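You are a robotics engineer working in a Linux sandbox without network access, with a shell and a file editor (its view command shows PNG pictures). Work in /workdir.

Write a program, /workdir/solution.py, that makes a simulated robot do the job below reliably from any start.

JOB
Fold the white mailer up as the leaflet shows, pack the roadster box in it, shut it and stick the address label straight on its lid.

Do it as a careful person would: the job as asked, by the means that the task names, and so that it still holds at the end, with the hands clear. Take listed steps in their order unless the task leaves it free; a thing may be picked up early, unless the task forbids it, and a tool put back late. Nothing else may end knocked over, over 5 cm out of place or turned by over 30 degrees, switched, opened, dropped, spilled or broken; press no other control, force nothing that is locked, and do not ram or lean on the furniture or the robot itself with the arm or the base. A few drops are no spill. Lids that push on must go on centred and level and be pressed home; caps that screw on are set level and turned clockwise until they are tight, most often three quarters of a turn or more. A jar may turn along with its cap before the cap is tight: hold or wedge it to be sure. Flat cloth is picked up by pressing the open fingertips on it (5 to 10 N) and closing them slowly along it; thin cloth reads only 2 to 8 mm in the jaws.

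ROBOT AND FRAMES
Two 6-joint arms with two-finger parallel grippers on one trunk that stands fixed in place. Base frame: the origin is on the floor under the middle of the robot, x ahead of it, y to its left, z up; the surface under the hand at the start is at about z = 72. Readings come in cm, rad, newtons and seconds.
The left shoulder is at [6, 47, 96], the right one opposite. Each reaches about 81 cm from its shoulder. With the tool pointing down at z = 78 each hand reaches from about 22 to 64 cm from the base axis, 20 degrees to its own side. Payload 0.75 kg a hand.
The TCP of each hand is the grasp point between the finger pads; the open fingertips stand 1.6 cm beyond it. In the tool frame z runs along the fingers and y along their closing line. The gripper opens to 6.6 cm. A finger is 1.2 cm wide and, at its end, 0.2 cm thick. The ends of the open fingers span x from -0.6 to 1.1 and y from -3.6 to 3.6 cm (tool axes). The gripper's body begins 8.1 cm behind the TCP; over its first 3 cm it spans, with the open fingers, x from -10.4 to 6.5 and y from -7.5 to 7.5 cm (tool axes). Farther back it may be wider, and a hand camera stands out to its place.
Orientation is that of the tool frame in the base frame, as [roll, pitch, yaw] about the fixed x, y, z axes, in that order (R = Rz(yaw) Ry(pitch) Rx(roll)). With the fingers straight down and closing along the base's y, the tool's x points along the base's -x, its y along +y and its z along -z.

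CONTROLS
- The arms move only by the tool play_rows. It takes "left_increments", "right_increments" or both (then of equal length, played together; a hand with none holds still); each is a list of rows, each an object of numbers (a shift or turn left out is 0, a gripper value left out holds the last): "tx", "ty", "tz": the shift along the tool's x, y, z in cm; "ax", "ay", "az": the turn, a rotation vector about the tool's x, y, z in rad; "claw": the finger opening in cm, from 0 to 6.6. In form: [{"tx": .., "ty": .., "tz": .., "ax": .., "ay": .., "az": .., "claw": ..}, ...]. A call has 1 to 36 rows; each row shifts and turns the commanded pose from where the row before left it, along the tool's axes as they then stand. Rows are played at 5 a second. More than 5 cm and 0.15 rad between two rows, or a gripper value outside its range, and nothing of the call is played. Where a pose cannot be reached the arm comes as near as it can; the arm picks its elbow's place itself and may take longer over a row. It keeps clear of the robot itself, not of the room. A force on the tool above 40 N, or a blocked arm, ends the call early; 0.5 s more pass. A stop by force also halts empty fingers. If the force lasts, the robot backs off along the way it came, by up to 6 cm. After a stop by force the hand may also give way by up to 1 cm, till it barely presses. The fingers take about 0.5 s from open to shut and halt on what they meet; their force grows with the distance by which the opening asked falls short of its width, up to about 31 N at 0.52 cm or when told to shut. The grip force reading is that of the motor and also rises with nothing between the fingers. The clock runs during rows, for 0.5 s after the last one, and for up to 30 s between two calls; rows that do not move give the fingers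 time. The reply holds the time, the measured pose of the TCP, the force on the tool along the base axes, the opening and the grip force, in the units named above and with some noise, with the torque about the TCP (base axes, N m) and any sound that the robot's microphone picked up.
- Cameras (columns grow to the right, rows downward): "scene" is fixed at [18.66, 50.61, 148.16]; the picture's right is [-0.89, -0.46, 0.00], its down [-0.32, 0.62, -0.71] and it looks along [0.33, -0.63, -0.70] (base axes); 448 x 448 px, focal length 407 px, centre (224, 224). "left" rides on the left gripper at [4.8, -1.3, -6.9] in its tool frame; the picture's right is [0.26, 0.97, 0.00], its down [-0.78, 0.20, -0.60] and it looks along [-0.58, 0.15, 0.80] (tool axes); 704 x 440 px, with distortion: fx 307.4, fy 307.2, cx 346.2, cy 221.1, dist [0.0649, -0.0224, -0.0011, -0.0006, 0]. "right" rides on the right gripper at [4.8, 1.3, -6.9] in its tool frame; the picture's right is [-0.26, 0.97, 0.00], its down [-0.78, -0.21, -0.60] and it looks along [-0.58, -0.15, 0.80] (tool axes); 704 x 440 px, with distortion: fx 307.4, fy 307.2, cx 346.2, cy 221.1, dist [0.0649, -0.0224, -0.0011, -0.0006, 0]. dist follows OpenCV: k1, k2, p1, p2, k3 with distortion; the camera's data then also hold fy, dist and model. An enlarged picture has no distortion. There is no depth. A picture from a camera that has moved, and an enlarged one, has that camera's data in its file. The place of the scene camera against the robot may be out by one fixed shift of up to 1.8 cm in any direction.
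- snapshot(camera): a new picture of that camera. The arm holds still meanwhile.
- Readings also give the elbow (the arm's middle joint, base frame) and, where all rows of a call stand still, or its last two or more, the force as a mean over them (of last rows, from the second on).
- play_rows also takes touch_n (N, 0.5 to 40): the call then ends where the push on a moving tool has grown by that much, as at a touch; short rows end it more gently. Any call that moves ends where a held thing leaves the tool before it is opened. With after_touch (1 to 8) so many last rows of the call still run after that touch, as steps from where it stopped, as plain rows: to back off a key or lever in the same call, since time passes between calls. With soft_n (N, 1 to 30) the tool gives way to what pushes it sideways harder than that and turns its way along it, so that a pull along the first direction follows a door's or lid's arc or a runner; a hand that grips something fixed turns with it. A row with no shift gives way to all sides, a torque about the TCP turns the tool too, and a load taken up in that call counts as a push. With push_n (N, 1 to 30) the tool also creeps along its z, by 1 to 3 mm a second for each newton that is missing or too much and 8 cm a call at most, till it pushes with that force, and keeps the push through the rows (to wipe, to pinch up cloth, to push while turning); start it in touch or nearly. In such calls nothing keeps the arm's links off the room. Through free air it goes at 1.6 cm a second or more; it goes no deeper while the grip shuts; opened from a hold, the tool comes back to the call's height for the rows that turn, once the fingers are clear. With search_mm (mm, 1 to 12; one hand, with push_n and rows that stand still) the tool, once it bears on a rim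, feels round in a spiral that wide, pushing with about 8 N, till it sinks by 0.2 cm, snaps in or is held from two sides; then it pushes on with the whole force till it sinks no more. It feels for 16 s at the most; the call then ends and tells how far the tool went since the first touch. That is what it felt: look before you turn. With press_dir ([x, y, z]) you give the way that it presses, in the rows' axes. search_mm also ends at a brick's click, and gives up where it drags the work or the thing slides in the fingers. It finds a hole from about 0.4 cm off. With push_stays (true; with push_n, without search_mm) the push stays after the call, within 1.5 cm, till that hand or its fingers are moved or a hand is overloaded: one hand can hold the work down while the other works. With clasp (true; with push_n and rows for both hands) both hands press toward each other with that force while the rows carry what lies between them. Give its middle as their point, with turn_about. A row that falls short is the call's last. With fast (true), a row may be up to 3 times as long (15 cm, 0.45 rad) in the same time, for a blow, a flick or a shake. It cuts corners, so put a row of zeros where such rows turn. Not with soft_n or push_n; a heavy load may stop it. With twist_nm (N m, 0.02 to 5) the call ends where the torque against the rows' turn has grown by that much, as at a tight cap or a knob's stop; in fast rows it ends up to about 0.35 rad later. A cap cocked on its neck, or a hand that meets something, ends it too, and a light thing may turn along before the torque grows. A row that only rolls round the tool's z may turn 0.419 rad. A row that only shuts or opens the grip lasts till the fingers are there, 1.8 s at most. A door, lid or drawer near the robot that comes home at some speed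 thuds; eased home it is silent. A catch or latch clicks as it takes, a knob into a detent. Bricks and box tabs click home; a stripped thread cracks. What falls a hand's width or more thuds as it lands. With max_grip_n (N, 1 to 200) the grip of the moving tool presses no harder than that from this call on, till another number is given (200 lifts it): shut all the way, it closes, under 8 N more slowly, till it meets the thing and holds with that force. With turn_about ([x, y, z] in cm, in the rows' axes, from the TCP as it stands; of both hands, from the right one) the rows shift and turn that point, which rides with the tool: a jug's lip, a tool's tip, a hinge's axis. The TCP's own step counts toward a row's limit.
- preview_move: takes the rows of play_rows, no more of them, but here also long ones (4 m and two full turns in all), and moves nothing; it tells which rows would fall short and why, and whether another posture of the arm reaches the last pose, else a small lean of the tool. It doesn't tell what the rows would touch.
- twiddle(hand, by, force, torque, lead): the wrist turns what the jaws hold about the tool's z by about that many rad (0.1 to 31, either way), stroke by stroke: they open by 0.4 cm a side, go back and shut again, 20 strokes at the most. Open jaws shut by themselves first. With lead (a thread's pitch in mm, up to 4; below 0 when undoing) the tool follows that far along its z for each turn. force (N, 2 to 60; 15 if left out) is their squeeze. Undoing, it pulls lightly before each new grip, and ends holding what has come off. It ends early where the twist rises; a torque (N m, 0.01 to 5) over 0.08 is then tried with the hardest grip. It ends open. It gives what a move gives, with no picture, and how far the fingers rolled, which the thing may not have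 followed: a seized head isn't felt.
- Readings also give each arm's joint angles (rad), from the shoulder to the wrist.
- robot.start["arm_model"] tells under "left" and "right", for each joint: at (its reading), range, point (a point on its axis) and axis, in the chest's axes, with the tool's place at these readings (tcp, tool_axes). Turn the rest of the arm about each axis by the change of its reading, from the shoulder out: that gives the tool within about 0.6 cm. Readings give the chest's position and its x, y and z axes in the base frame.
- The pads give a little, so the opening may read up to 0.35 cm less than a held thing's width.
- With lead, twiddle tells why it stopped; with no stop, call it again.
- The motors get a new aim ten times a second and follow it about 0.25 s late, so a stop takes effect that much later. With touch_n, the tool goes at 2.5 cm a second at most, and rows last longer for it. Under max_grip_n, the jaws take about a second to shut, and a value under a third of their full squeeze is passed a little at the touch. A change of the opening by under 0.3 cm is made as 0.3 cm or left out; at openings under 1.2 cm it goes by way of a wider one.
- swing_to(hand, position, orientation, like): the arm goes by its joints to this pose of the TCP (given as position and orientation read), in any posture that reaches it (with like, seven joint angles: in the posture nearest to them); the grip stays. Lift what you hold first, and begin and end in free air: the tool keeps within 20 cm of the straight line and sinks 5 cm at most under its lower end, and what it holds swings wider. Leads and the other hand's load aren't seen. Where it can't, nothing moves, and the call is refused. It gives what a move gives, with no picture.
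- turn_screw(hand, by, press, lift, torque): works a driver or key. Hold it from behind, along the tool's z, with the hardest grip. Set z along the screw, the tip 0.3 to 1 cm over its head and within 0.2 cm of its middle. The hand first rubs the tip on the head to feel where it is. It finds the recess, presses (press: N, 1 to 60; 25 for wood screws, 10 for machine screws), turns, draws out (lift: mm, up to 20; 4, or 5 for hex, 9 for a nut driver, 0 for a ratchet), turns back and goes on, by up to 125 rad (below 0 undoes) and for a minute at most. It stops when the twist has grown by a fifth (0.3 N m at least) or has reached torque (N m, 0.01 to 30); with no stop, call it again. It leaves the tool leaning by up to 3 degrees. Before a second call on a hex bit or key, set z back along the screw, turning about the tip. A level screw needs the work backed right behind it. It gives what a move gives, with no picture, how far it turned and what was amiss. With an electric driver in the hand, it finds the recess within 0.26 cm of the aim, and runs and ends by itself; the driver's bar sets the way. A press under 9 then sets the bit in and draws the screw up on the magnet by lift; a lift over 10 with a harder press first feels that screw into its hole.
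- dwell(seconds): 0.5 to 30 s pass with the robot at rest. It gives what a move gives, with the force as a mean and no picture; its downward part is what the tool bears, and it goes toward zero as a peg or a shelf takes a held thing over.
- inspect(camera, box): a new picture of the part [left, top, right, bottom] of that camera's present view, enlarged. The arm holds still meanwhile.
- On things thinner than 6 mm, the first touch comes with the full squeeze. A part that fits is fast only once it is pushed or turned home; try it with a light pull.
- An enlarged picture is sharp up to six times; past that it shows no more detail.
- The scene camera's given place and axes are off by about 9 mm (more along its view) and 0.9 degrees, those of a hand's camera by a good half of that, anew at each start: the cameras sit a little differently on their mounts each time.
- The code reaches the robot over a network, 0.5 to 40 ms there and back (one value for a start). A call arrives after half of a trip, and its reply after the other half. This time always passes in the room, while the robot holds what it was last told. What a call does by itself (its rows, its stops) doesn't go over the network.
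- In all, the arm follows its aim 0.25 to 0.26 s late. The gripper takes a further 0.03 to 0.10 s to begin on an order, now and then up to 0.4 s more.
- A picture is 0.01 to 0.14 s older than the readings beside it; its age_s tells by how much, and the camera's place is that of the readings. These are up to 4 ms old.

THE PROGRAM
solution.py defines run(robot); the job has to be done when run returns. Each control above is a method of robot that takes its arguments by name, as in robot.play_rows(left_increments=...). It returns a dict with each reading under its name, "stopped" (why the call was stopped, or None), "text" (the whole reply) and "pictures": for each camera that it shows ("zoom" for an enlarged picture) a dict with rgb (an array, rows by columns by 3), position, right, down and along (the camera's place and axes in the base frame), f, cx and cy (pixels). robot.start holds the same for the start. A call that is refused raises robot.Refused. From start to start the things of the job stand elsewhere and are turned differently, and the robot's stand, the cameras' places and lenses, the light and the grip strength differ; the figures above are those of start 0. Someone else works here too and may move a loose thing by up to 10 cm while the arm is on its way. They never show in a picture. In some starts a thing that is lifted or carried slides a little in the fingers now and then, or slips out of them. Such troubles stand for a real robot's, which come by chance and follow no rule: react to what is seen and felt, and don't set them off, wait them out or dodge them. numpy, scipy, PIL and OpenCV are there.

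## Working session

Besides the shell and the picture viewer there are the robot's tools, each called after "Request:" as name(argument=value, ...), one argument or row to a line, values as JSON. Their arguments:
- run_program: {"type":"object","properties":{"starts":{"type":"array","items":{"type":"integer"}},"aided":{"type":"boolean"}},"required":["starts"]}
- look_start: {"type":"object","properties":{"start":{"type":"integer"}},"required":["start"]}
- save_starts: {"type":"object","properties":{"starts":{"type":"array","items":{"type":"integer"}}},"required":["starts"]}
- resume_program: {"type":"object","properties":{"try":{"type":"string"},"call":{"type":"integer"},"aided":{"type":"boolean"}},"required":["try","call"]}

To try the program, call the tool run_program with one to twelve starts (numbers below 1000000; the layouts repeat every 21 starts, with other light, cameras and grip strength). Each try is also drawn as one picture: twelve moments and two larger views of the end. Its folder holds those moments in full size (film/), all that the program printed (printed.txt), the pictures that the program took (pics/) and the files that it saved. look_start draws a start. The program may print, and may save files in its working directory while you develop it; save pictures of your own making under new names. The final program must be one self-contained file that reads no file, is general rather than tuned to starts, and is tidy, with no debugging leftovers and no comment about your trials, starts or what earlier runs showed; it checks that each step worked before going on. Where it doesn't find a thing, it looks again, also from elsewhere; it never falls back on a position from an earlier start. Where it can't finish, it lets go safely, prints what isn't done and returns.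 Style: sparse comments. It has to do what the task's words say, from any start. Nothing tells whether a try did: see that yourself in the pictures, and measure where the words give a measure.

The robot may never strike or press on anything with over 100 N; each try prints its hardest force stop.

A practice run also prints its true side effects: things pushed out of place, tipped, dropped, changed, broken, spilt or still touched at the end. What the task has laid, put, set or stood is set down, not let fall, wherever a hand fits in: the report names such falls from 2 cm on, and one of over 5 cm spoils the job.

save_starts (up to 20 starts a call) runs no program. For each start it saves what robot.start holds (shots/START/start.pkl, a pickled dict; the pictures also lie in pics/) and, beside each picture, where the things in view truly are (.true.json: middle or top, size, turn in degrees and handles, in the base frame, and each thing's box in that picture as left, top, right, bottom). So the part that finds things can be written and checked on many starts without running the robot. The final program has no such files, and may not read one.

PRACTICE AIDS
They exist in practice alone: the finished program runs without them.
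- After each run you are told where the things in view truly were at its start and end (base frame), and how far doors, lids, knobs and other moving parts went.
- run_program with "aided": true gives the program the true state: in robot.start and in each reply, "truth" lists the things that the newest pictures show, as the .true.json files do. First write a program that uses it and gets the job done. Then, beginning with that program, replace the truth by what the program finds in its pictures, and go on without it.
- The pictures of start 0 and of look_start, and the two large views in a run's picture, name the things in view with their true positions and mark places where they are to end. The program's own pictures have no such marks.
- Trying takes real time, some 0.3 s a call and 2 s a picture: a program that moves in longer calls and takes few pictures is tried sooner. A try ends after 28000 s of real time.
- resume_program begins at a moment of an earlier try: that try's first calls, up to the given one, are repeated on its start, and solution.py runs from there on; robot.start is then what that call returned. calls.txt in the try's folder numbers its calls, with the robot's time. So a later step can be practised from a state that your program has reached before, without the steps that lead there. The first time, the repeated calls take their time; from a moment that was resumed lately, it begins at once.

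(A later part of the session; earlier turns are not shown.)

```bash
cd /workdir/src; wc -l *.py; cat e_job.py | sed -n 1,420p
```

```text
   148 a_kin.py
   160 b_rig.py
   104 build.py
    52 c_card.py
   281 d_see.py
    63 dry.py
    40 dry1.py
   521 e_job.py
     6 ed.py
    39 off.py
     7 pv.py
    15 t1.py
    13 t_box.py
    20 t_lab.py
    19 t_post.py
     3 t_scan.py
    11 vb.py
    18 vb1.py
    10 vb2.py
    10 x1.py
    18 x10.py
    11 x2.py
     1 x3.py
    17 x4.py
     7 x5.py
    11 x6.py
    12 x7.py
    13 x8.py
    33 x9.py
   161 z_dev.py
  1824 total

"#The job"
BENCH = dict(x=35, y=-1.5, yaw=-90)
TRAY = dict(x=36.6, y=0, yaw=-90)
DESK = dict(x=40.5, y=-1, yaw=-90)
SHELF = dict(x=57, y=20, yaw=90)
RAISED, TOP, ASIDE = 21, 4.85, 2.1
WALL_GRIP = np.array([8.49, 0, 2.2]), tool(slant(35, -90), -V)
SWEPT, SPRUNG, LOCKED = (46, 32, 2), (50, 53, 65), (89.5, 85, 94)
SQUEEZES = (1, .94, .89, .84, .78, .7, .97, .91, .86, .8)
def low(R):
    """How far the lowest corner of a fingertip lies under its middle."""
    return .6 * abs(R[2, 0])
def between(path): return [(p0 + (p1 - p0) * k, R0 @ rot(rotvec(R0.T @ R1) * k)) for (p0, R0, *_), (p1, R1, *_) in zip(path, path[1:]) for k in np.linspace(0, 1, 8)]
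def apart(a, b): return np.hypot(a["x"] - b["x"], a["y"] - b["y"]) + abs(wrap(a["yaw"] - b["yaw"], 180)) / 10
def holding(box, grip, height=0): return np.array([box["x"], box["y"], TABLE + 1.7 + height]), rz(box["yaw"]) @ grip
def taken_along(pose, then, now):
    """Where a thing is after the hand that holds it has moved."""
    turn = np.degrees(rotvec(now[1] @ then[1].T)[2]); x, y, _ = now[0] + rz(turn) @ ([pose["x"], pose["y"], 0] - then[0])
    return dict(x=x, y=y, yaw=pose["yaw"] + turn)
def side_wall(outer, top, inner, hand="right"): return {hand + " outer": outer, hand + " top": top, hand + " inner": inner}
def curled(outer, rest):
    top = min(.7 * rest, 60 + rest / 6)
    return side_wall(outer, top, rest - top)
class Hands:
    """What is known of the mailer, and the looks and holds that the steps share."""
    def __init__(s, robot):
        s.rig = Rig(robot); s.arm = s.rig.arm; s.state = FLAT | BENCH; s.layouts = []
        s.box = None; s.clicked = set(); s.label_grip = None; s.tries = 0
    def frame(s, hand, pose=()): return Frame(s.state | dict(pose), hand)
    def move(s, hand, path, speed=5, **options): s.rig.move({hand: path}, speed, **options)
    def both(s, hand, pairs, speed=5, **options): s.rig.move(dict(zip((hand, OTHER[hand]), zip(*pairs))), speed, **options)
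    def fits(s, hand, target, sights, unsure, others):
        views = []
        for more in (sights, [(40, 25), (-50, 30)]):
            views += [s.rig.watch(hand, s.frame(hand)(np.array(target))[0], s.state["yaw"] + 90 + SIDE[hand] * (toward - 90), by, 27) for toward, by in more]
            for reach in (2.4, 12): yield *fit_mailer(s.state, views, unsure, others, reach), views
    def look(s, hand, target, sights, unsure, others=(), again=True):
        """Measures the mailer anew; where it isn't as expected, searches wider and looks from elsewhere too."""
        state, share = None, .18
        for fit in s.fits(hand, target, sights, unsure, others):
            if fit[1] > share: state, share, views = fit
            if share > .25: break
        if not state: raise Trouble("the mailer is not seen as it should be")
        moved = apart(state, s.state) > 4; s.state = state; s.rig.height = RAISED * (MAILER.edges(state)[0][:, 2].max() > TABLE + 7)
        return s.look(hand, target, sights, unsure, others, False) if moved and again else views
    def withdraw(s):
        """Lets go of whatever the hands hold and takes them clear; a hand that holds the mailer down goes last."""
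        s.rig.height = RAISED; hands = sorted(SIDE if s.label_grip is None else ["left"], key=lambda hand: -s.arm[hand].push[2]); holder = s.arm[hands[-1]]
        if holder.push[2] < -10:
            goal = holder.goal
            with suppress(Trouble): s.rig.sync(hands[-1]); s.move(hands[-1], [(*goal, None, -12 * UP)], 4)
        for hand in hands:
            arm = s.arm[hand]
            with suppress(Trouble): s.rig.sync(hand); s.slide_out(hand)
            with suppress(Trouble): s.rig.jaws(hand, np.clip(arm.width + 1.5, 4, OPEN), 2, max_grip_n=200)
            for back, up in ((10, 2), (7, 2), (3, 4), (0, 6)):
                with suppress(Trouble):
                    s.rig.sync(hand)
                    if arm.goal[0][2] < TABLE + RAISED: s.rig.leave(hand, back, up)
                    break
            with suppress(Trouble): s.rig.home(hand)
    def slide_out(s, hand):
        """A finger that may lie under card leaves level, or it would lift the card and take it along."""
        arm = s.arm[hand]; p, R = arm.goal
        if arm.width > 3 and R[2, 2] > -cos(40) and tip_at(p, R, arm.width, UP)[2] < TABLE + 1.2: s.move(hand, [(p - 7 * R[:, 2] * [1, 1, 0],)], 6)
    def pinch(s, hand, at, force=200):
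        """Shuts the fingers gently on card."""
        s.arm[hand].claw = 0; at = (*at[:2], 0)
        s.move(hand, [at], 2, wait=3, max_grip_n=9); s.move(hand, [at], wait=2, max_grip_n=force)
        if not .08 < s.arm[hand].width < 1.3: raise Trouble("the fingers missed the card")
    def reach_down(s, hand, u, v, R, opening, top=CARD):
        m = s.frame(hand); p = np.array([u, v, top + low(R)]); s.rig.goto(hand, [m(p + 7 * UP, R, opening), m(p + UP, R)])
        return p
    def hold_base(s, hand, v, by, opening):
        R = lean(by, 0); m = s.frame(hand); p = s.reach_down(hand, 0, v, R, opening)
        s.move(hand, [m(p, R), m(p, R, None, -10 * UP)], 4)
    def lift_off(s, hand):
        p, R = s.arm[hand].pose(); s.move(hand, [(p + 3 * UP, R), (p + 11 * UP, R)], 15)
    def drag(s, u, top, leans, *poses):
        """Slides the mailer with a fingertip of each hand pressed on it."""
        p = np.array([u, 0, top]); route = [s.state]; paths = {}
        for pose in poses:
            last = route[-1]; count = int(max(abs(pose.get("yaw", last["yaw"]) - last["yaw"]) / 10, apart(last, last | pose) / 5)) + 1
            route += [last | {k: last[k] + (pose[k] - last[k]) * (n + 1) / count for k in pose} for n in range(count)]
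        for hand, arm in s.arm.items():
            options = [[(s.frame(hand, pose)(p)[0], tool(slant(by, -toward * SIDE[hand]), -U)) for pose in route] for by, toward in grid(leans, (110, 70, 30))]
            way = min(options, key=lambda way: arm.posture(way)[0] + 8 * way[0][1][2, 2]); at, R = way[0]
            s.rig.goto(hand, [(at + 7 * UP, R, 0), (at + UP, R)], then=way); s.move(hand, [(at, R, None, -6 * UP)]); s.rig.bear(hand, 7)
        for hand, arm in s.arm.items():
            p[2] = arm.pose()[0][2] - TABLE; places = [s.frame(hand, pose)(p)[0] for pose in route]
            paths[hand] = [(b, None, None, 3.5 * (b - a) / max(.5, norm(b - a)) - 8 * UP) for a, b in zip(places, places[1:])] + [(places[-1],), (places[-1] + 9 * UP,)]
        s.rig.move(paths, 7); s.state = route[-1]
class Survey(Hands):
    """Finds the blank, calibrates the arms on it and clears a place to work."""
    def sight(s, hand, toward, by, far, roll):
        """Looks at the flat blank, which tells where the camera truly is."""
        view = s.rig.watch(hand, s.frame(hand)(4 * V)[0], -SIDE[hand] * toward, by, far, roll); place = view.eye, view.axes
        sighting = sight_blank(view, s.state) if len(s.layouts) > 1 else None
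        if not sighting:
            view.eye, view.axes = place; rough = find_blank(view); sighting = rough and sight_blank(view, rough)
        if sighting:
            R = place[1] @ sighting[3].T; x, y, _ = place[0] - R @ sighting[2]
            s.state.update(x=x, y=y, yaw=np.degrees(np.arctan2(R[1, 0], R[0, 0]))); s.layouts[-1][1].append(sighting)
        return bool(sighting)
    def gauge(s, sights, enough):
        """Calibrates both arms on the blank where it now lies."""
        s.layouts.append((s.state, [])); s.rig.height = 0
        for hand in SIDE:
            count = 0
            for where in sights:
                if count < enough: count += s.sight(hand, *where)
            s.rig.home(hand)
            if count < 2: raise Trouble("the blank is not seen")
        calibrate(list(s.arm.values()), s.layouts); s.state = dict(s.state)
    def survey(s):
        s.rig.home(*SIDE); s.gauge([(110, 15, 36, None), (165, 22, 32, 1.5), (60, 25, 32, -1.5), (90, 30, 40, None), (130, 30, 30, 0)], 3)
        return True
    def see_box(s, near):
        """Looks for the box where it was last seen, then over the table."""
        places = [(near["x"], near["y"], 32)] if near else []
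        for x, y, far in places + [(50, 19, 32), (45, 25, 40), (45, 5, 40), (35, 35, 35), (42, -10, 40)]:
            box = find_box(s.rig.watch("left", np.array([x, y, TABLE]), 120, 12, far))
            if box: return box
        raise Trouble("the roadster box is not seen")
    def grip_for(s, box, route):
        """The best tool axes, in the box's own, for carrying it through these poses; None if there are none."""
        options = []
        for turn, pitch in grid([0, 180], [0, -15, 15, -30, 30]):
            grip = rz(turn) @ ry(pitch) @ DOWN; path = [holding(box, grip, 9), holding(box, grip)] + [holding(pose, grip, z) for pose, z in route]
            options.append((s.arm["left"].posture(path)[0] + abs(pitch) / 20, grip, path))
        cost, grip, path = min(options, key=lambda option: option[0])
        return (grip, path) if cost < 10 else None
    def draw_box(s, box):
        """Hooks the fingertips over the box's far side and draws it toward the left shoulder."""
        p = np.array([box["x"], box["y"], TABLE + 2.4]); way = unit((shoulder("left") - p) * [1, 1, 0])
        p -= way * (3 + 1 / np.abs(way @ rz(box["yaw"]) / [5, 2.2, 1]).max())
        R = min((tool(sin(by) * way + cos(by) * UP, way) for by in (38, 45, 52)), key=lambda R: s.arm["left"].posture([(p, R)])[0] + 30 * R[2, 2])
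        s.rig.goto("left", [(p + 4 * way + 8 * UP, R, 0), (p + 2.5 * UP, R), (p, R)], 8)
        s.move("left", [(p + 8 * way,), (p + 7 * way + 6 * UP,)], 4)
    def take_box(s, goal, route):
        """Picks the box up after a last look from just above it; gives the grip and the goal, turned the short way."""
        for _ in range(5):
            box = s.box; goal = goal | dict(yaw=box["yaw"] + wrap(goal["yaw"] - box["yaw"], 180)); plan = s.grip_for(box, [(goal, z) for z in route])
            if plan:
                grip, path = plan; s.rig.goto("left", [(*path[0], OPEN)], then=path); s.box = find_box(s.rig.picture("left"))
                if s.box and apart(s.box, box) < 2: break
            else: s.draw_box(box); s.box = None
            s.box = s.box or s.see_box(box)
        else: raise Trouble("the roadster box cannot be taken where it lies")
        box = s.box = s.box | dict(yaw=box["yaw"] + wrap(s.box["yaw"] - box["yaw"], 180))
        s.move("left", [holding(box, grip, 4), holding(box, grip)], 8, free=True); s.move("left", [(*holding(box, grip), 0)], 3, wait=3, max_grip_n=200)
        if not 3.8 < s.arm["left"].width < 4.7: raise Trouble("the roadster box is not held")
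        return grip, goal
    def carry(s, path, speed):
        """Carries the box; if the way is blocked, sets it down where it is."""
        try: s.move("left", path, speed, carry=True)
        except Trouble:
            s.rig.sync("left"); s.box = s.box | dict(zip("xy", s.arm["left"].goal[0]))
            if s.arm["left"].width > 3: s.rig.touch("left", -UP, s.arm["left"].goal[0][2] - TABLE - 1.2)
            raise
    def clear_box(s):
        s.box = s.see_box(s.box)
        if s.box["y"] > SHELF["y"] + 10 or apart(s.box, SHELF) < 3 + s.tries: s.rig.home("left"); return True
        grip, goal = s.take_box(SHELF, [1.2, 0])
        s.carry([holding(s.box, grip, 1.2), holding(goal, grip, 1.2), holding(goal, grip, .1), (*holding(goal, grip), None, -3 * UP)], 8)
        s.box = goal; s.rig.let_go("left", 7, 2, OPEN)
    def on_bench(s, slack=0): return apart(s.state, BENCH) < 1.8 + slack and abs(s.state["yaw"] - BENCH["yaw"]) < 4 + 2 * slack and s.state["x"] > BENCH["x"] - .8 - slack
    def to_bench(s):
        """The blank turns less than the fingertips do, so they go farther round."""
        halfway = dict(x=np.clip(s.state["x"], 31, BENCH["x"]), y=(s.state["y"] + BENCH["y"]) / 2)
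        s.drag(11.2, CARD, (0, 10, 20, 30), halfway, BENCH | dict(yaw=BENCH["yaw"] + .3 * wrap(BENCH["yaw"] - s.state["yaw"], 360)))
        s.state.update(BENCH); s.rig.home(*SIDE)
    def lay_out(s):
        try: s.to_bench()
        except Trouble: s.withdraw()
        s.gauge([(90, 20, 24, 0), (150, 35, 24, 2), (30, 35, 24, -2), (100, 50, 24, 1), (60, 50, 24, -1), (180, 15, 26, -2.5), (130, 55, 26, -1)], 7)
        return s.on_bench(.2 * s.tries)
class Walls(Survey):
    """Raises the front and back walls. The left hand works and the right one holds."""
    def pry_ear(s, end):
        """Presses a fingertip against the ear's cut edge and lifts the ear by friction."""
        m = s.frame("left"); arm = s.arm["left"]; R = tool(slant(8, 0), -V); p = tip_at([13.67, 6.9 * end, .9], R, 5.5, U)
        s.rig.goto("left", [m(p + 4 * UP, R, 5.5), m(p, R)])
        if not s.rig.touch("left", -UP, 2): raise Trouble("the table was not felt")
        p = m.local(arm.goal[0]); s.rig.bear("right", 23)
        s.move("left", [m(p, None, None, -4 * UP)]); s.rig.jaws("left", 4.3, 2); s.move("left", [m(p, None, None, -6 * U - 5 * UP)], 3)
        s.move("left", [m(p + 4.67 * (slant(90 - a, 0) - U), None, None, -6 * U) for a in (13, 26, 40, 50)])
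        p = m.local(arm.goal[0]); arm.claw = OPEN
        s.move("left", [m(p + 1.5 * U + UP), m(p + 3.5 * U + 3 * UP)], max_grip_n=200)
    def raise_ear(s, end):
        """Pries till the ear is seen to stand high enough for a finger to get under it."""
        ear = "left back ear" if end > 0 else "left front ear"
        for _ in range(3):
            s.pry_ear(end); s.state[ear] = 20; s.look("left", (8, 2 * end, 1), [(-30, 35), (25, 25)], [ear])
            if s.state[ear] > 16: return
        raise Trouble(f"the {ear} does not lift")
    def lever_wall(s, end, angles, seconds):
        """Slides a finger under the raised ear, takes the ear lightly and turns the wall by it."""
        if not angles[0][0]: s.raise_ear(end)
        m = s.frame("left"); R = tool([1, end * angles[0][1], 1], -V)
        def under(u, v, z, opening=OPEN): return m(tip_at([u, end * v, z], R, opening, -UP), R, opening)
        def at(a, behind, force=0):
            along = slant(90 - a, 90 * end); back = np.array([1, end * behind, 1]); ear = unit(back - along * (back @ along))
            push = force * (8 * slant(a, -90 * end) - np.interp(a, [70, 110], [0, 9]) * UP); hinge = [8.5, end * np.interp(a, [45, 120], [5.26, 4.8]), .14]
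            return m(hinge + (3 - .3 * end) * along + 1.2 * ear, tool(back, -end * along), 0, push), (*held, None, m.R @ (-push * V - 19 * UP))
        held = s.arm["right"].goal; first = at(*angles[0])[0]; over = [at(a, behind, 1) for a, behind in angles[1:]]; top, behind = angles[-1]
< truncated lines 239-270 >
... under += [at(back + k * (62 - back), lid + k * (62 - lid), 0, 0, opening, 6.5, force, raised) for k, opening, force, raised in ((.25, OPEN, 1, 12), (.6, OPEN, 2, 0), (.94, 2.5, 2, 0))]
        over = [bench(*angles) for angles in ((62, 62), (75, 75, .4), (90, 90, 1.1), (105, 105, 2), (115, 115, 2.8), (125, 123, 3.3), (135, 128, 3.4), (141, 125, 3.4))]
        s.rig.goto("left", under[:1], then=under + over); s.move("left", under[1:], 7); s.pinch("left", at(62, 62))
        s.rig.height = RAISED; s.lift_off("right"); s.rig.home("right")
        s.move("left", over, 6); s.rig.dwell(25)
        s.move("left", [bench(138, 100, 3.4), bench(135, 85, 3.4), bench(105, 70, 2.5), bench(82, 68, 2)], 8); s.rig.let_go("left", 8, 3)
        s.state.update({"back": 76, "lid": -14, "left back ear": 8, "x": BENCH["x"] - 1.2, "yaw": -90})
class Sides(Walls):
    """Folds the ears in and rolls the side walls over them."""
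    def hold_back(s, hand, pose):
        """Takes the back wall by one end, sets it upright and slides the mailer to a pose."""
        def at(m, a, opening, out=0, up=0):
            along = rx(a)[:, 1]; R = tool(sin(60) * U + cos(60) * along, -along)
            return m([7.2, 5.26, .14 + up] + 3 * along - out * R[:, 2], R, opening)
        m = s.frame(hand); a = s.state["back"]
        s.rig.goto(hand, [at(m, a, 4, 7, 2.5), at(m, a, 4, 5.5), at(m, a, 4)], 8); s.pinch(hand, at(m, a, 0))
        s.state.update(pose, back=90); s.move(hand, [at(m, 89.3, 0), at(s.frame(hand), 89.3, 0)]); s.rig.bear(hand, 15)
    def slide_tray(s, hand, pose): s.state.update(pose); s.move(hand, [s.frame(hand)(*WALL_GRIP)])
    def hold_side(s, hand, pose):
        """Takes a finished side wall and slides the mailer to a pose."""
        p, R = WALL_GRIP; m = s.frame(hand)
        s.rig.goto(hand, [m(p + 6 * UP - V, R, 3), m(p, R)], 8); s.pinch(hand, m(p, R)); s.slide_tray(hand, pose); s.rig.bear(hand, 15)
    def fold_ear(s, hand, wall, seconds):
        m = s.frame(hand); end = 1 if wall == "back" else -1; name = f"right {wall} ear"
        def at(e, r=3.3, out=0):
            R = lean(52, np.interp(e, [0, 130], [12, -15] if end > 0 else [3, 0]))
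            return m(against({wall: max(86, s.state[wall]), name: e}, name, 8.5 + r, 6.96 * end, R) - out * R[:, 2], R, 0)
        path = [at(e) for e in (10, 35, 60, 80, 100, 120, 132, 143)]
        first = min(0, s.state[f"{hand} {wall} ear"]) - 15
        s.rig.goto(hand, [at(first, 3.8, 5), at(first, 3.5)], then=path); s.move(hand, path, 6); s.rig.dwell(seconds)
        s.move(hand, [at(125), at(100), at(65), at(62, 3.3, 5)], 8); s.state[f"{hand} {wall} ear"] = 82
    def sweep(s, hand):
        """Tips the mailer to get a finger under the side flap, and bends the flap up."""
        m = s.frame(hand); R = lean(50, 0); held = s.arm[OTHER[hand]].pose()
        def at(outer, rest, r=3): return m(against(curled(outer, rest), "right inner", 14.31 + r, 0, R), R, 0)
        tipped = turned(*held, m(-8.83 * U)[0], m.R @ -V, 6.5 * SIDE[hand])
        path = [at(18, 28, 3.2), at(30, 40, 3.2), at(50, 40), at(75, 36), at(88, 40), at(90, 60), at(90, 85)]
        s.rig.goto(hand, [m([20.4, 0, 5], R, 0)], then=path)
        s.both(hand, [(m([20.4, 0, 1.3]), tipped), (m([18, 0, 1.3]), tipped), (at(9, 14, 3.2), held), (at(9, 14, 3.2), (*held, None, -20 * UP))])
        s.move(hand, path, 6); s.move(hand, [at(80, 55), at(55, 45), at(35, 35)], 12); s.rig.leave(hand, 4)
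        s.state.update(side_wall(*SWEPT, hand))
    def square_front(s, hand):
        """Pushes the front wall upright, or its ear would stand too high for the side wall to roll over."""
        m = s.frame(hand); R = tool(slant(5, -90), U)
        def at(a, force=0): return m(against({"front": a}, "front", 5, -9, R), R, 0, force * V)
        s.rig.goto(hand, [(at(68)[0] + 4 * UP, *at(68)[1:]), at(68)]); s.move(hand, [at(85), at(100, 3)], 3, wait=10); s.move(hand, [at(72)]); s.rig.leave(hand, 4)
        s.state["front"] = 88
    def roll(s, hand):
        """Rolls the side flap over the ears between the fingers, squeezes it together and presses its tabs home."""
        m = s.frame(hand); v = -.6
        def at(outer, top, inner, r, by=0, behind=25):
            Q = tool([sin(by), -.12, cos(by)], slant(90, 90 - 1.9 * by)); folds = side_wall(outer, top, inner); axes = placed(folds)["right inner"][0]
            tip = against(folds, "right inner", 14.31 + r, v, Q, 0, -U, 1.2); opening = min(6.2, behind - tip[0])
            return m(tip_at(tip, Q, opening, -U), Q, opening, (outer > 80) * (behind > 9) * axes @ [7, 0, 10] / (r + .7))
        def prop(u, z, opening):
            Q = tool([.38, -.12, 1], slant(90, 60))
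            return m(tip_at([u, v, z], Q, opening, U), Q, opening)
        if s.state[hand + " inner"] < 30: over = [at(20, 18, 4, 3, 18), at(42, 30, 4, 1.5, 18), at(60, 38, 8, 1.4, 18), at(84, 48, 10, 1.4, 14), at(90, 62, 12, 1.5, 8), at(91, 85, 14, 1.7, 3), at(91, 105, 18, 2, 0, 11), at(91, 100, 36, 2.5, 0, 9.4), at(91, 96, 54, 3, 0, 9)]
        else: over = [prop(13, 7, OPEN), prop(12.8, 3.8, OPEN), prop(11.3, 2.9, OPEN), prop(9, 2.7, OPEN), prop(9, 2.9, 4.2), at(91, 82, 52, 2.4, 0, 9.2), at(91, 90, 62, 3, 0, 9)]
        s.rig.goto(hand, over[:1], then=over); s.rig.heard = ""
        for waypoint in over[1:]: s.move(hand, [waypoint])
        s.lock(hand)
    def lock(s, hand):
        """Squeezes the rolled wall flatter each time and rubs it down, till its tabs drop into the slots."""
        m = s.frame(hand); arm = s.arm[hand]; held = s.arm[OTHER[hand]].pose(); R = tool([0, -.12, 1], V); v = -.6
        def at(opening, u, z, out=0, down=0): return m([u + opening / 2, v, z], R, opening, out * U - down * UP), (*held, None, m.R @ (-out * U - 15 * UP))
        def on(opening, z, down=0): return at(opening, outside - opening, z, -4, down)
        s.both(hand, [at(2.8, 6.2, 1.4), at(1.8, 7.2, 1.4)], 2); s.both(hand, [at(1.3, 7.7, 1.5)], 2, wait=2)
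        outside = m.local(arm.pose()[0])[0] + arm.width / 2
        for width in SQUEEZES:
            if "click" in s.rig.heard: break
            s.both(hand, [on(1.6, 1.2), on(1.6, 2.2)], 4); arm.claw = width; s.both(hand, [on(width, 2.2)], 4, wait=3)
            down = np.interp(width, [.7, .9], [12, 5]); s.both(hand, [on(width, 2, 4), on(width, .8, down)], 1, wait=2)
        s.both(hand, [at(3.5, 6.7, 1.2), at(3.5, 6.7, 8)], 8, wait=1)
        if "click" not in s.rig.heard: raise Trouble(f"the {hand} wall did not click home")
        s.state.update(side_wall(*LOCKED, hand) | dict.fromkeys([hand + " front ear", hand + " back ear"], 89.5), front=89); s.clicked.add(hand)
    def see_side(s, hand, *more):
        """Looks at one side, and tells whether it is locked."""
        s.look(hand, (7, 0, 2), [(-25, 35), (15, 15)], [*more, *side_wall(0, 0, 0, hand)], [side_wall(*folds, hand) for folds in (ZERO, SWEPT, SPRUNG, LOCKED)])
        return hand in s.clicked and s.state[hand + " outer"] > 80
    def side(s, hand):
        ears = {wall: f"{hand} {wall} ear" for wall in ("back", "front")}
        for k in range(4):
            s.see_side(hand, "front", "lid", *ears.values())
            loose = [wall for wall, ear in ears.items() if s.state[ear] < 75 - 3 * k]
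            if not loose or s.state[hand + " outer"] > 25: break
            if k == 3: raise Trouble(f"the {hand} ears do not stay in")
            for wall in loose: s.fold_ear(hand, wall, 6)
        if s.state[hand + " outer"] < 35: s.sweep(hand)
        if hand == "left": s.square_front(hand)
        s.roll(hand)
    def left_side(s):
        if s.see_side("left", "back", "lid"): return True
        s.rig.home("left"); s.hold_back("right", dict(x=35.5, y=4, yaw=-93)); s.side("left"); s.rig.let_go("right", 9); s.rig.home("right")
    def right_side(s):
        s.rig.home("left"); done = s.see_side("right", "lid"); s.rig.home("right")
        if done: return True
        s.hold_side("left", dict(x=35.5, y=6, yaw=-86)); s.side("right"); s.rig.home("right")
        s.move("left", [s.arm["left"].pose()]); s.slide_tray("left", TRAY); s.rig.let_go("left", 7)
class Lid(Sides):
    """Packs the box and shuts the lid."""
    def strayed(s):
        """Brings the open tray back if it has left its place, and tells whether it had."""
        if apart(s.state, TRAY) < 2.5 + s.tries or s.state["lid"] > 25: return False
        hand = "right" if s.state["y"] < TRAY["y"] - 4 else "left"; s.rig.home(OTHER[hand])
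        s.hold_side(hand, TRAY); s.rig.let_go(hand, 7); s.rig.home(hand)
        return True
    def set_in(s):
        """Carries the box round the wing and into the tray, with the hand tipped away from the lid."""
        m = s.frame("left"); grip, goal = s.take_box(s.state, [7.5, 0]); R = holding(goal, grip)[1]; Z = rz(s.state["yaw"])
        def at(u, v, z, tipped=0): return m([u, v, 1.7 + z])[0], Z @ rx(tipped) @ Z.T @ R
        beside = m.local(holding(s.box, grip)[0])[0] > 15 or s.box["x"] > s.state["x"] + 12
        first = [holding(s.box, grip, 1.2), at(20, 6, 1.2), at(17, -3.2, 1.2), at(17, -3.2, 7.5)] if beside else [holding(s.box, grip, 7.5)]
        s.carry(first + [at(0, -3.2, 7.5), at(0, -.6, 7.2, 12), at(0, .3, 4.8, 12)], 8); s.carry([at(0, .3, .8, 12), (*at(0, .3, .6, 12), None, -3 * UP)], 5)
        s.box = goal; s.rig.jaws("left", 5.5, 2); s.move("left", [at(0, .3, 5.3, 12), at(0, -3, 10, 12)], 10)
    def pack(s):
        s.look("left", (0, 3, 3), [(-40, 35), (0, 20)], ["lid", "flap"])
        if s.strayed(): return False
        s.box = s.see_box(s.box); u, v, _ = s.frame("left").local(holding(s.box, DOWN)[0]); turn = s.box["yaw"] - s.state["yaw"]
        if (np.abs([u, v]) + np.abs(rz(turn)[:2, :2]) @ [5, 2.2] < [9, 6]).all(): return True
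        s.set_in()
    def on_flap(s, hand, m, folds, opening=0, force=0):
        Q, t = placed(folds)["flap"]; R = tool(Q @ [sin(28), cos(28), 0], -SIDE[hand] * U)
        return m(Q @ [-1, 22.2, .14] + t, R, opening, -force * placed(folds)["lid"][0] @ V)
    def hold_flap(s, hand, bends):
        """Takes the tuck flap, sets the lid upright and presses the mailer down through it."""
        m = s.frame(hand); upright = s.state | dict(lid=3, flap=0); p = s.on_flap(hand, m, s.state)[0]
        then = [s.on_flap(hand, m, upright | dict(lid=3 - .15 * a, flap=a)) for a in bends]; R = then[0][1]
        s.rig.goto(hand, [(p - 5 * R[:, 2], R, 4), (p, R)], 8, then=then); s.pinch(hand, (p, R))
        s.move(hand, [(p, R, 0, -12 * UP), s.on_flap(hand, m, upright, 0, 14)], 4); s.state = upright
        s.look(OTHER[hand], (2, 5, 8), [(-10, 60), (-50, 45)], ["lid", "flap"])
        since = s.arm[hand].pose(); s.state.update(lid=5, flap=0); s.move(hand, [s.on_flap(hand, s.frame(hand), s.state, 0, 18)], 4)
        s.state["y"] += s.arm[hand].pose()[0][1] - since[0][1]; s.state["lid"] = 3
    def fold_wing(s, hand):
        """Pushes the wing round with one finger and squeezes it against the lid with the other."""
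        holder = s.arm[OTHER[hand]]; held, push, since = holder.goal, holder.push, holder.pose()
        def at(e, force=6, opening=5, r=3, out=0):
            R = lean(55, np.interp(e, [0, 90], [22, 8])); folds = s.state | {"right wing": e}; m = s.frame(hand, taken_along(s.state, since, holder.pose()))
            own = m(against(folds, "right wing", 7.71 + r, 16.2, R, opening, -V) - out * R[:, 2], R, opening, force * placed(folds)["right wing"][0][:, 2])
            return own, (*held, None, push - own[3])
        steps = [(10, 3, 5, 2.7), (35, 6, 5, 2.7), (60,), (80,), (100,), (120, 6, 3.8), (135, 3, 2.7)]
        s.rig.goto(hand, [at(-18, 0, 5, 2.9, 5)[0], at(-18, 0, 5, 2.7)[0]], then=[at(*step)[0] for step in steps])
        for step in steps: s.both(hand, [at(*step)], 6)
        s.both(hand, [at(162, 0, 1.1)], 2, wait=5)
        s.both(hand, [at(125, 0, 4), at(100, 0), at(80, 0), at(76, 0, 5, 3, 6)], 8); s.state[hand + " wing"] = 90
    def see_lid(s, hand, *more, others=()): s.look(hand, (0, 6, 10), [(-10, 60), (-50, 45)], ["lid", "flap", *more], others)
    def left_wing(s):
        s.see_lid("left", "left wing")
        if s.state["left wing"] > 80: return True
        if s.strayed(): return False
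        s.rig.home("left"); s.hold_flap("right", [0]); s.fold_wing("left"); s.rig.let_go("right", 6, 0, 3); s.rig.home("right"); s.state["lid"] = 2
    def right_wing(s):
        """Folds the second wing, and then the tuck flap by which the lid is held."""
        s.see_lid("left", "right wing"); loose = s.state["right wing"] < 80
        if not loose and s.state["flap"] > 35: return True
        if s.strayed(): return False
        s.hold_flap("left", range(0, 101, 20))
        if loose: s.fold_wing("right")
        s.bend_flap()
    def bend_flap(s):
        """The right hand holds the tray down meanwhile, or the crease would tip it."""
        m = s.frame("right"); R = lean(55, 10); p = np.array([7, -2.5, 5.3])
        s.rig.goto("right", [m(p + [3, 0, 3], R, 0), m(p + UP, R)], 8); s.move("right", [m(p, R), m(p, R, 0, -10 * UP)], 4); m = s.frame("left")
        def at(lid, flap, down): return *s.on_flap("left", m, s.state | dict(lid=lid, flap=flap))[:3], -down * UP
        s.move("left", [at(-9, 5, 12), at(-14, 30, 12), at(-17, 45, 12), at(-17, 60, 11), at(-16, 80, 10), at(-15, 100, 10)], 7, wait=3)
        s.move("left", [at(-11, 80, 10), at(-7, 60, 8)], 9); s.rig.let_go("left", 4, 3, 3); s.state.update(lid=-6, flap=51)
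        s.move("right", [s.frame("right")(p + [0, 0, 1.5]), s.frame("right")(p + [4, 0, 4])], 8); s.rig.home("right")
    def dab(s, pose, u, v, R, force=8):
        """The left hand's waypoints for pressing on the shut lid."""
        return [s.frame("left", pose)([-u, v, TOP + low(R) + z], R, 0, -down * UP) for z, down in ((1.5, 0), (.2, 0), (0, force))]
    def tuck(s, stop):
        """Lowers the lid and curls the flap in behind the front wall, while the right hand backs the tray."""
        m = s.frame("left"); arm = s.arm["left"]
        def axes(lid): return placed(s.state | dict(lid=lid))["lid"]
        def at(lid, flap, inward=0, down=0, wider=0, out=0):
            by = np.interp(lid, [-8, 15, 25, 60], [24, 14, 14, 22]); R = tool(slant(by, -90), U); across = rx(by)[:, 1]; Q, t = axes(lid)
            tip = spot(s.state | dict(lid=lid, flap=flap), "flap", -2, 23.4); opening = min(5, (t - tip) @ Q[:, 2] / (Q[:, 2] @ across)) + wider
            push = Q @ [0, -inward, down]; shove = max(0, push[1] + .3 * push[2]) * np.array([-.17, 1, 0])
            return m(tip + across * opening / 2 - out * R[:, 2], R, opening, push + shove * U), (*stop, None, m.R @ -shove)
        lid, flap = s.state["lid"], s.state["flap"]; steps = (0, 62, 2, 0, 1.2), (20, 78, 5, 1, .8), (32, 96, 7, 2, .3), (42, 111, 7.5, 3); inward = 7.5
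        path = [at(lid, flap, 0, 0, 1.5)] + [at(max(min(lid + 10, 52), a), *more) for a, *more in steps]
        s.rig.goto("left", [at(lid, flap - 12, 0, 0, 1.5, 2)[0]], then=[own for own, _ in path + [at(77, 112)]])
```

```bash
cd /workdir; for k in 101 102 103; do echo "== $k"; sed -n 8,30p runs/171_start$k/log.txt | cut -c1-220; done; sed -n 222,230p runs/171_start101/calls.txt | cut -c1-200;  sed -n 141,148p runs/171_start102/calls.txt | cut -c1-200; sed -n 236,272p src/e_job.py
```

```text
== 101
  box 41 true 57.5 19.9 z1.7 -90 -0.2 -0.0 +1
== lay_out @42 sim 56 real 51 cpu 6
  [58] drag: x=37.1 y=-2.1 yaw=-96
  calibrate [2.2 1.9 1.2 1.7 1.7 1.  1.4 1.4 2.2 0.8 1.9 1.1 2.  2.1 1.2 2.4 1.6 1.6 2.5 1.8] off [-0.89 -0.11] yaw 0.2 0.8s
  [138] drag: x=35.2 y=-1.6 yaw=-92
  no sighting right (60, 50, 24, -1) 194
  calibrate [2.3 1.9 1.2 1.7 1.9 1.3 1.4 1.4 2.4 0.7 2.1 1.1 1.9 2.1 1.5 2.4 1.6 1.9 2.4 1.6 1.5 1.3 3.  1.6 1.9 1.1 1.6 1.8 1.5 2.4 1.7 2.2 2.8] off [-0.8  -0.07] yaw 0.1 0.9s
== front_wall @204 sim 258 real 227 cpu 16
  fit 210 r2.4 0.56 x=35.3-0.06 y=-1.6-0.01 yaw=-92+0.1 | F=-1
  ! 226 stopped in row 1 (right hand): the force on the tool passed its limit at 40 N (the readings are from after the stop)
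  [233] pry_ear -1: x=35.4 y=-1.8 yaw=-91 LFE=26
  fit 240 r2.4 0.56 x=35.3-0.03 y=-1.9+0.13 yaw=-91-0.2 | LFE=25
  [247] pinch left: LFE=44
  [255] lever_wall -1: x=35.2 y=-2.0 F=88 LFE=3 RFE=-20
  fit 266 r2.4 0.51 x=35.1-0.14 y=-2.2+0.07 yaw=-91-0.2 | F=86
== back_wall @266 sim 348 real 333 cpu 20
  fit 272 r2.4 0.51 x=35.1-0.09 y=-2.2+0.03 yaw=-91-0.3 | F=86 B=-0 lid=-0
  [292] pry_ear 1: x=35.0 y=-2.3 LBE=28
  fit 299 r2.4 0.47 x=35.0-0.01 y=-2.3+0.15 yaw=-91-0.4 | LBE=28
  [306] pinch left: LBE=43
  [313] lever_wall 1: B=27 LBE=13
  [321] pinch left: B=56 lid=6 LW=1
  [332] overfold 30 30: x=33.7 y=-2.5 yaw=-90 B=77 lid=-16 LBE=6 LT=1 RBE=-1
== 102
  box 40 true 56.5 20.7 z1.7 -90 +0.1 -0.3 -1
== lay_out @41 sim 55 real 54 cpu 6
  [57] drag: x=35.2 y=-1.7 yaw=-89
  calibrate [1.3 2.  1.2 2.7 0.9 1.7 1.6 1.6 3.7 0.5 1.4 1.5 1.9 0.9 1.3 2.8 1.  0.7 1.6 2.6] off [ 0.52 -0.27] yaw -0.5 0.5s
== front_wall @123 sim 159 real 147 cpu 11
  fit 129 r2.4 0.59 x=35.5-0.04 y=-2.2+0.05 yaw=-89-0.4 | F=-2
  ! 145 stopped in row 2 (right hand): the force on the tool passed its limit at 40 N (the readings are from after the stop)
  [152] pry_ear -1: x=35.5 y=-2.3
  fit 159 r2.4 0.57 x=35.5-0.11 y=-2.3+0.19 yaw=-89-0.4 | LFE=1
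  [173] pry_ear -1: LFE=25
  fit 180 r2.4 0.56 x=35.4-0.05 y=-2.4+0.17 yaw=-89-0.3 | LFE=25
  [187] pinch left: LFE=42
  [195] lever_wall -1: x=35.3 y=-2.6 F=88 LFE=2 RFE=-20
  fit 206 r2.4 0.56 x=35.1-0.12 y=-2.8+0.02 yaw=-89-0.6 | F=89
== back_wall @206 sim 274 real 287 cpu 17
  fit 212 r2.4 0.58 x=35.1-0.12 y=-2.8+0.01 yaw=-89-0.6 | F=89 B=-0 lid=-0
  [232] pry_ear 1: x=35.0 y=-2.9 LBE=24
  fit 239 r2.4 0.52 x=35.0-0.06 y=-2.9+0.15 yaw=-89-0.8 | LBE=25
  [246] pinch left: LBE=41
  [253] lever_wall 1: B=24 LBE=18
  [261] pinch left: B=56 lid=6 LW=1
  [272] overfold 30 30: x=33.6 y=-3.3 B=77 lid=-16 LBE=9 LW=-0 RBE=-1
  fit 283 r2.4 0.50 x=33.6-0.05 y=-3.3+0.13 yaw=-89-0.6 | F=88 B=77 lid=-16
== 103
  carried [-0.01  0.07  0.12] w 4.33 
  box 44 true 56.6 20.3 z1.7 90 +0.1 -0.3 -1
== lay_out @45 sim 58 real 55 cpu 6
  [61] drag: x=34.6 y=-1.8 yaw=-90
  calibrate [2.2 0.9 1.3 1.7 1.6 1.5 1.7 1.5 3.6 1.9 1.5 1.7 2.8 1.5 0.9 1.6 1.6 1.4 1.8 1.7] off [-0.62  0.12] yaw 0.1 0.7s
== front_wall @127 sim 161 real 148 cpu 12
  fit 133 r2.4 0.57 x=35.1+0.01 y=-2.0-0.02 yaw=-90+0.0 | F=-1
  [153] pry_ear -1: x=35.1 y=-2.0 LFE=26
  fit 160 r2.4 0.52 x=35.1-0.07 y=-2.1+0.08 yaw=-90+0.1 | LFE=26
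  [167] pinch left: LFE=43
  [175] lever_wall -1: y=-2.2 F=89 LFE=2 RFE=-21
  fit 186 r2.4 0.54 x=34.8+0.04 y=-2.4-0.06 yaw=-90-0.2 | F=88
== back_wall @186 sim 250 real 247 cpu 16
  fit 192 r2.4 0.56 x=34.8+0.02 y=-2.4-0.05 yaw=-90-0.2 | F=89 B=-0 lid=1
  [212] pry_ear 1: x=34.8 y=-2.6 LBE=27
  fit 219 r2.4 0.52 x=34.8+0.01 y=-2.6+0.06 yaw=-90-0.3 | LBE=26
  ! 223 stopped in row 8 (right hand): the force on the tool passed its limit at 40 N (the readings are from after the stop)
TROUBLE 223 lever_wall < back_wall Trouble('stopped in row 8 (right hand): the force on the tool passed its limit at 40 N (the readings are from after the stop); the commanded pose is n
     l tip [9.08 7.8  2.5 ] err [-2.89  0.4  -0.53] w 3.12
     r tip [0.34 1.23 0.56] err [ 0.31 -0.02 -0.01] w 6.55
  [224] trouble: LBE=41
  fit 251 r2.4 0.54 x=34.7+0.00 y=-2.8+0.00 yaw=-90-0.5 | F=88 B=-0 lid=0
  [270] pry_ear 1: y=-2.9 LBE=27
222 281.0 s swing_to
223 281.7 s swing_to
224 283.4 s play_rows
225 284.2 s play_rows
226 284.9 s play_rows
227 285.7 s swing_to
228 286.4 s swing_to
229 287.9 s play_rows
230 288.9 s play_rows
141 181.7 s swing_to
142 182.5 s swing_to
143 184.2 s play_rows
144 184.9 s play_rows
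145 186.6 s play_rows
146 187.3 s swing_to
147 188.1 s swing_to
148 189.6 s play_rows
            return m(tip_at(p, R, opening, -normal), R, opening, force * normal - np.interp(back, [90, 110], [0, 9]) * UP)
        def bench(*angles): return at(*angles, m=s.frame("left", dict(x=BENCH["x"] + .8, yaw=-90)))
        under = [at(back, lid, 0, 2.5, OPEN, 14.5, 0, 20), at(back, lid, 0, 2.5, OPEN, 10, 0, 20), at(back, lid, 0, 1.2, OPEN, 7.5, 0, 18)]
        under += [at(back + k * (62 - back), lid + k * (62 - lid), 0, 0, opening, 6.5, force, raised) for k, opening, force, raised in ((.25, OPEN, 1, 12), (.6, OPEN, 2, 0), (.94, 2.5, 2, 0))]
        over = [bench(*angles) for angles in ((62, 62), (75, 75, .4), (90, 90, 1.1), (105, 105, 2), (115, 115, 2.8), (125, 123, 3.3), (135, 128, 3.4), (141, 125, 3.4))]
        s.rig.goto("left", under[:1], then=under + over); s.move("left", under[1:], 7); s.pinch("left", at(62, 62))
        s.rig.height = RAISED; s.lift_off("right"); s.rig.home("right")
        s.move("left", over, 6); s.rig.dwell(25)
        s.move("left", [bench(138, 100, 3.4), bench(135, 85, 3.4), bench(105, 70, 2.5), bench(82, 68, 2)], 8); s.rig.let_go("left", 8, 3)
        s.state.update({"back": 76, "lid": -14, "left back ear": 8, "x": BENCH["x"] - 1.2, "yaw": -90})
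class Sides(Walls):
    """Folds the ears in and rolls the side walls over them."""
    def hold_back(s, hand, pose):
        """Takes the back wall by one end, sets it upright and slides the mailer to a pose."""
        def at(m, a, opening, out=0, up=0):
            along = rx(a)[:, 1]; R = tool(sin(60) * U + cos(60) * along, -along)
            return m([7.2, 5.26, .14 + up] + 3 * along - out * R[:, 2], R, opening)
        m = s.frame(hand); a = s.state["back"]
        s.rig.goto(hand, [at(m, a, 4, 7, 2.5), at(m, a, 4, 5.5), at(m, a, 4)], 8); s.pinch(hand, at(m, a, 0))
        s.state.update(pose, back=90); s.move(hand, [at(m, 89.3, 0), at(s.frame(hand), 89.3, 0)]); s.rig.bear(hand, 15)
    def slide_tray(s, hand, pose): s.state.update(pose); s.move(hand, [s.frame(hand)(*WALL_GRIP)])
    def hold_side(s, hand, pose):
        """Takes a finished side wall and slides the mailer to a pose."""
        p, R = WALL_GRIP; m = s.frame(hand)
        s.rig.goto(hand, [m(p + 6 * UP - V, R, 3), m(p, R)], 8); s.pinch(hand, m(p, R)); s.slide_tray(hand, pose); s.rig.bear(hand, 15)
    def fold_ear(s, hand, wall, seconds):
        m = s.frame(hand); end = 1 if wall == "back" else -1; name = f"right {wall} ear"
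        def at(e, r=3.3, out=0):
            R = lean(52, np.interp(e, [0, 130], [12, -15] if end > 0 else [3, 0]))
            return m(against({wall: max(86, s.state[wall]), name: e}, name, 8.5 + r, 6.96 * end, R) - out * R[:, 2], R, 0)
        path = [at(e) for e in (10, 35, 60, 80, 100, 120, 132, 143)]
        first = min(0, s.state[f"{hand} {wall} ear"]) - 15
        s.rig.goto(hand, [at(first, 3.8, 5), at(first, 3.5)], then=path); s.move(hand, path, 6); s.rig.dwell(seconds)
        s.move(hand, [at(125), at(100), at(65), at(62, 3.3, 5)], 8); s.state[f"{hand} {wall} ear"] = 82
    def sweep(s, hand):
        """Tips the mailer to get a finger under the side flap, and bends the flap up."""
        m = s.frame(hand); R = lean(50, 0); held = s.arm[OTHER[hand]].pose()
```

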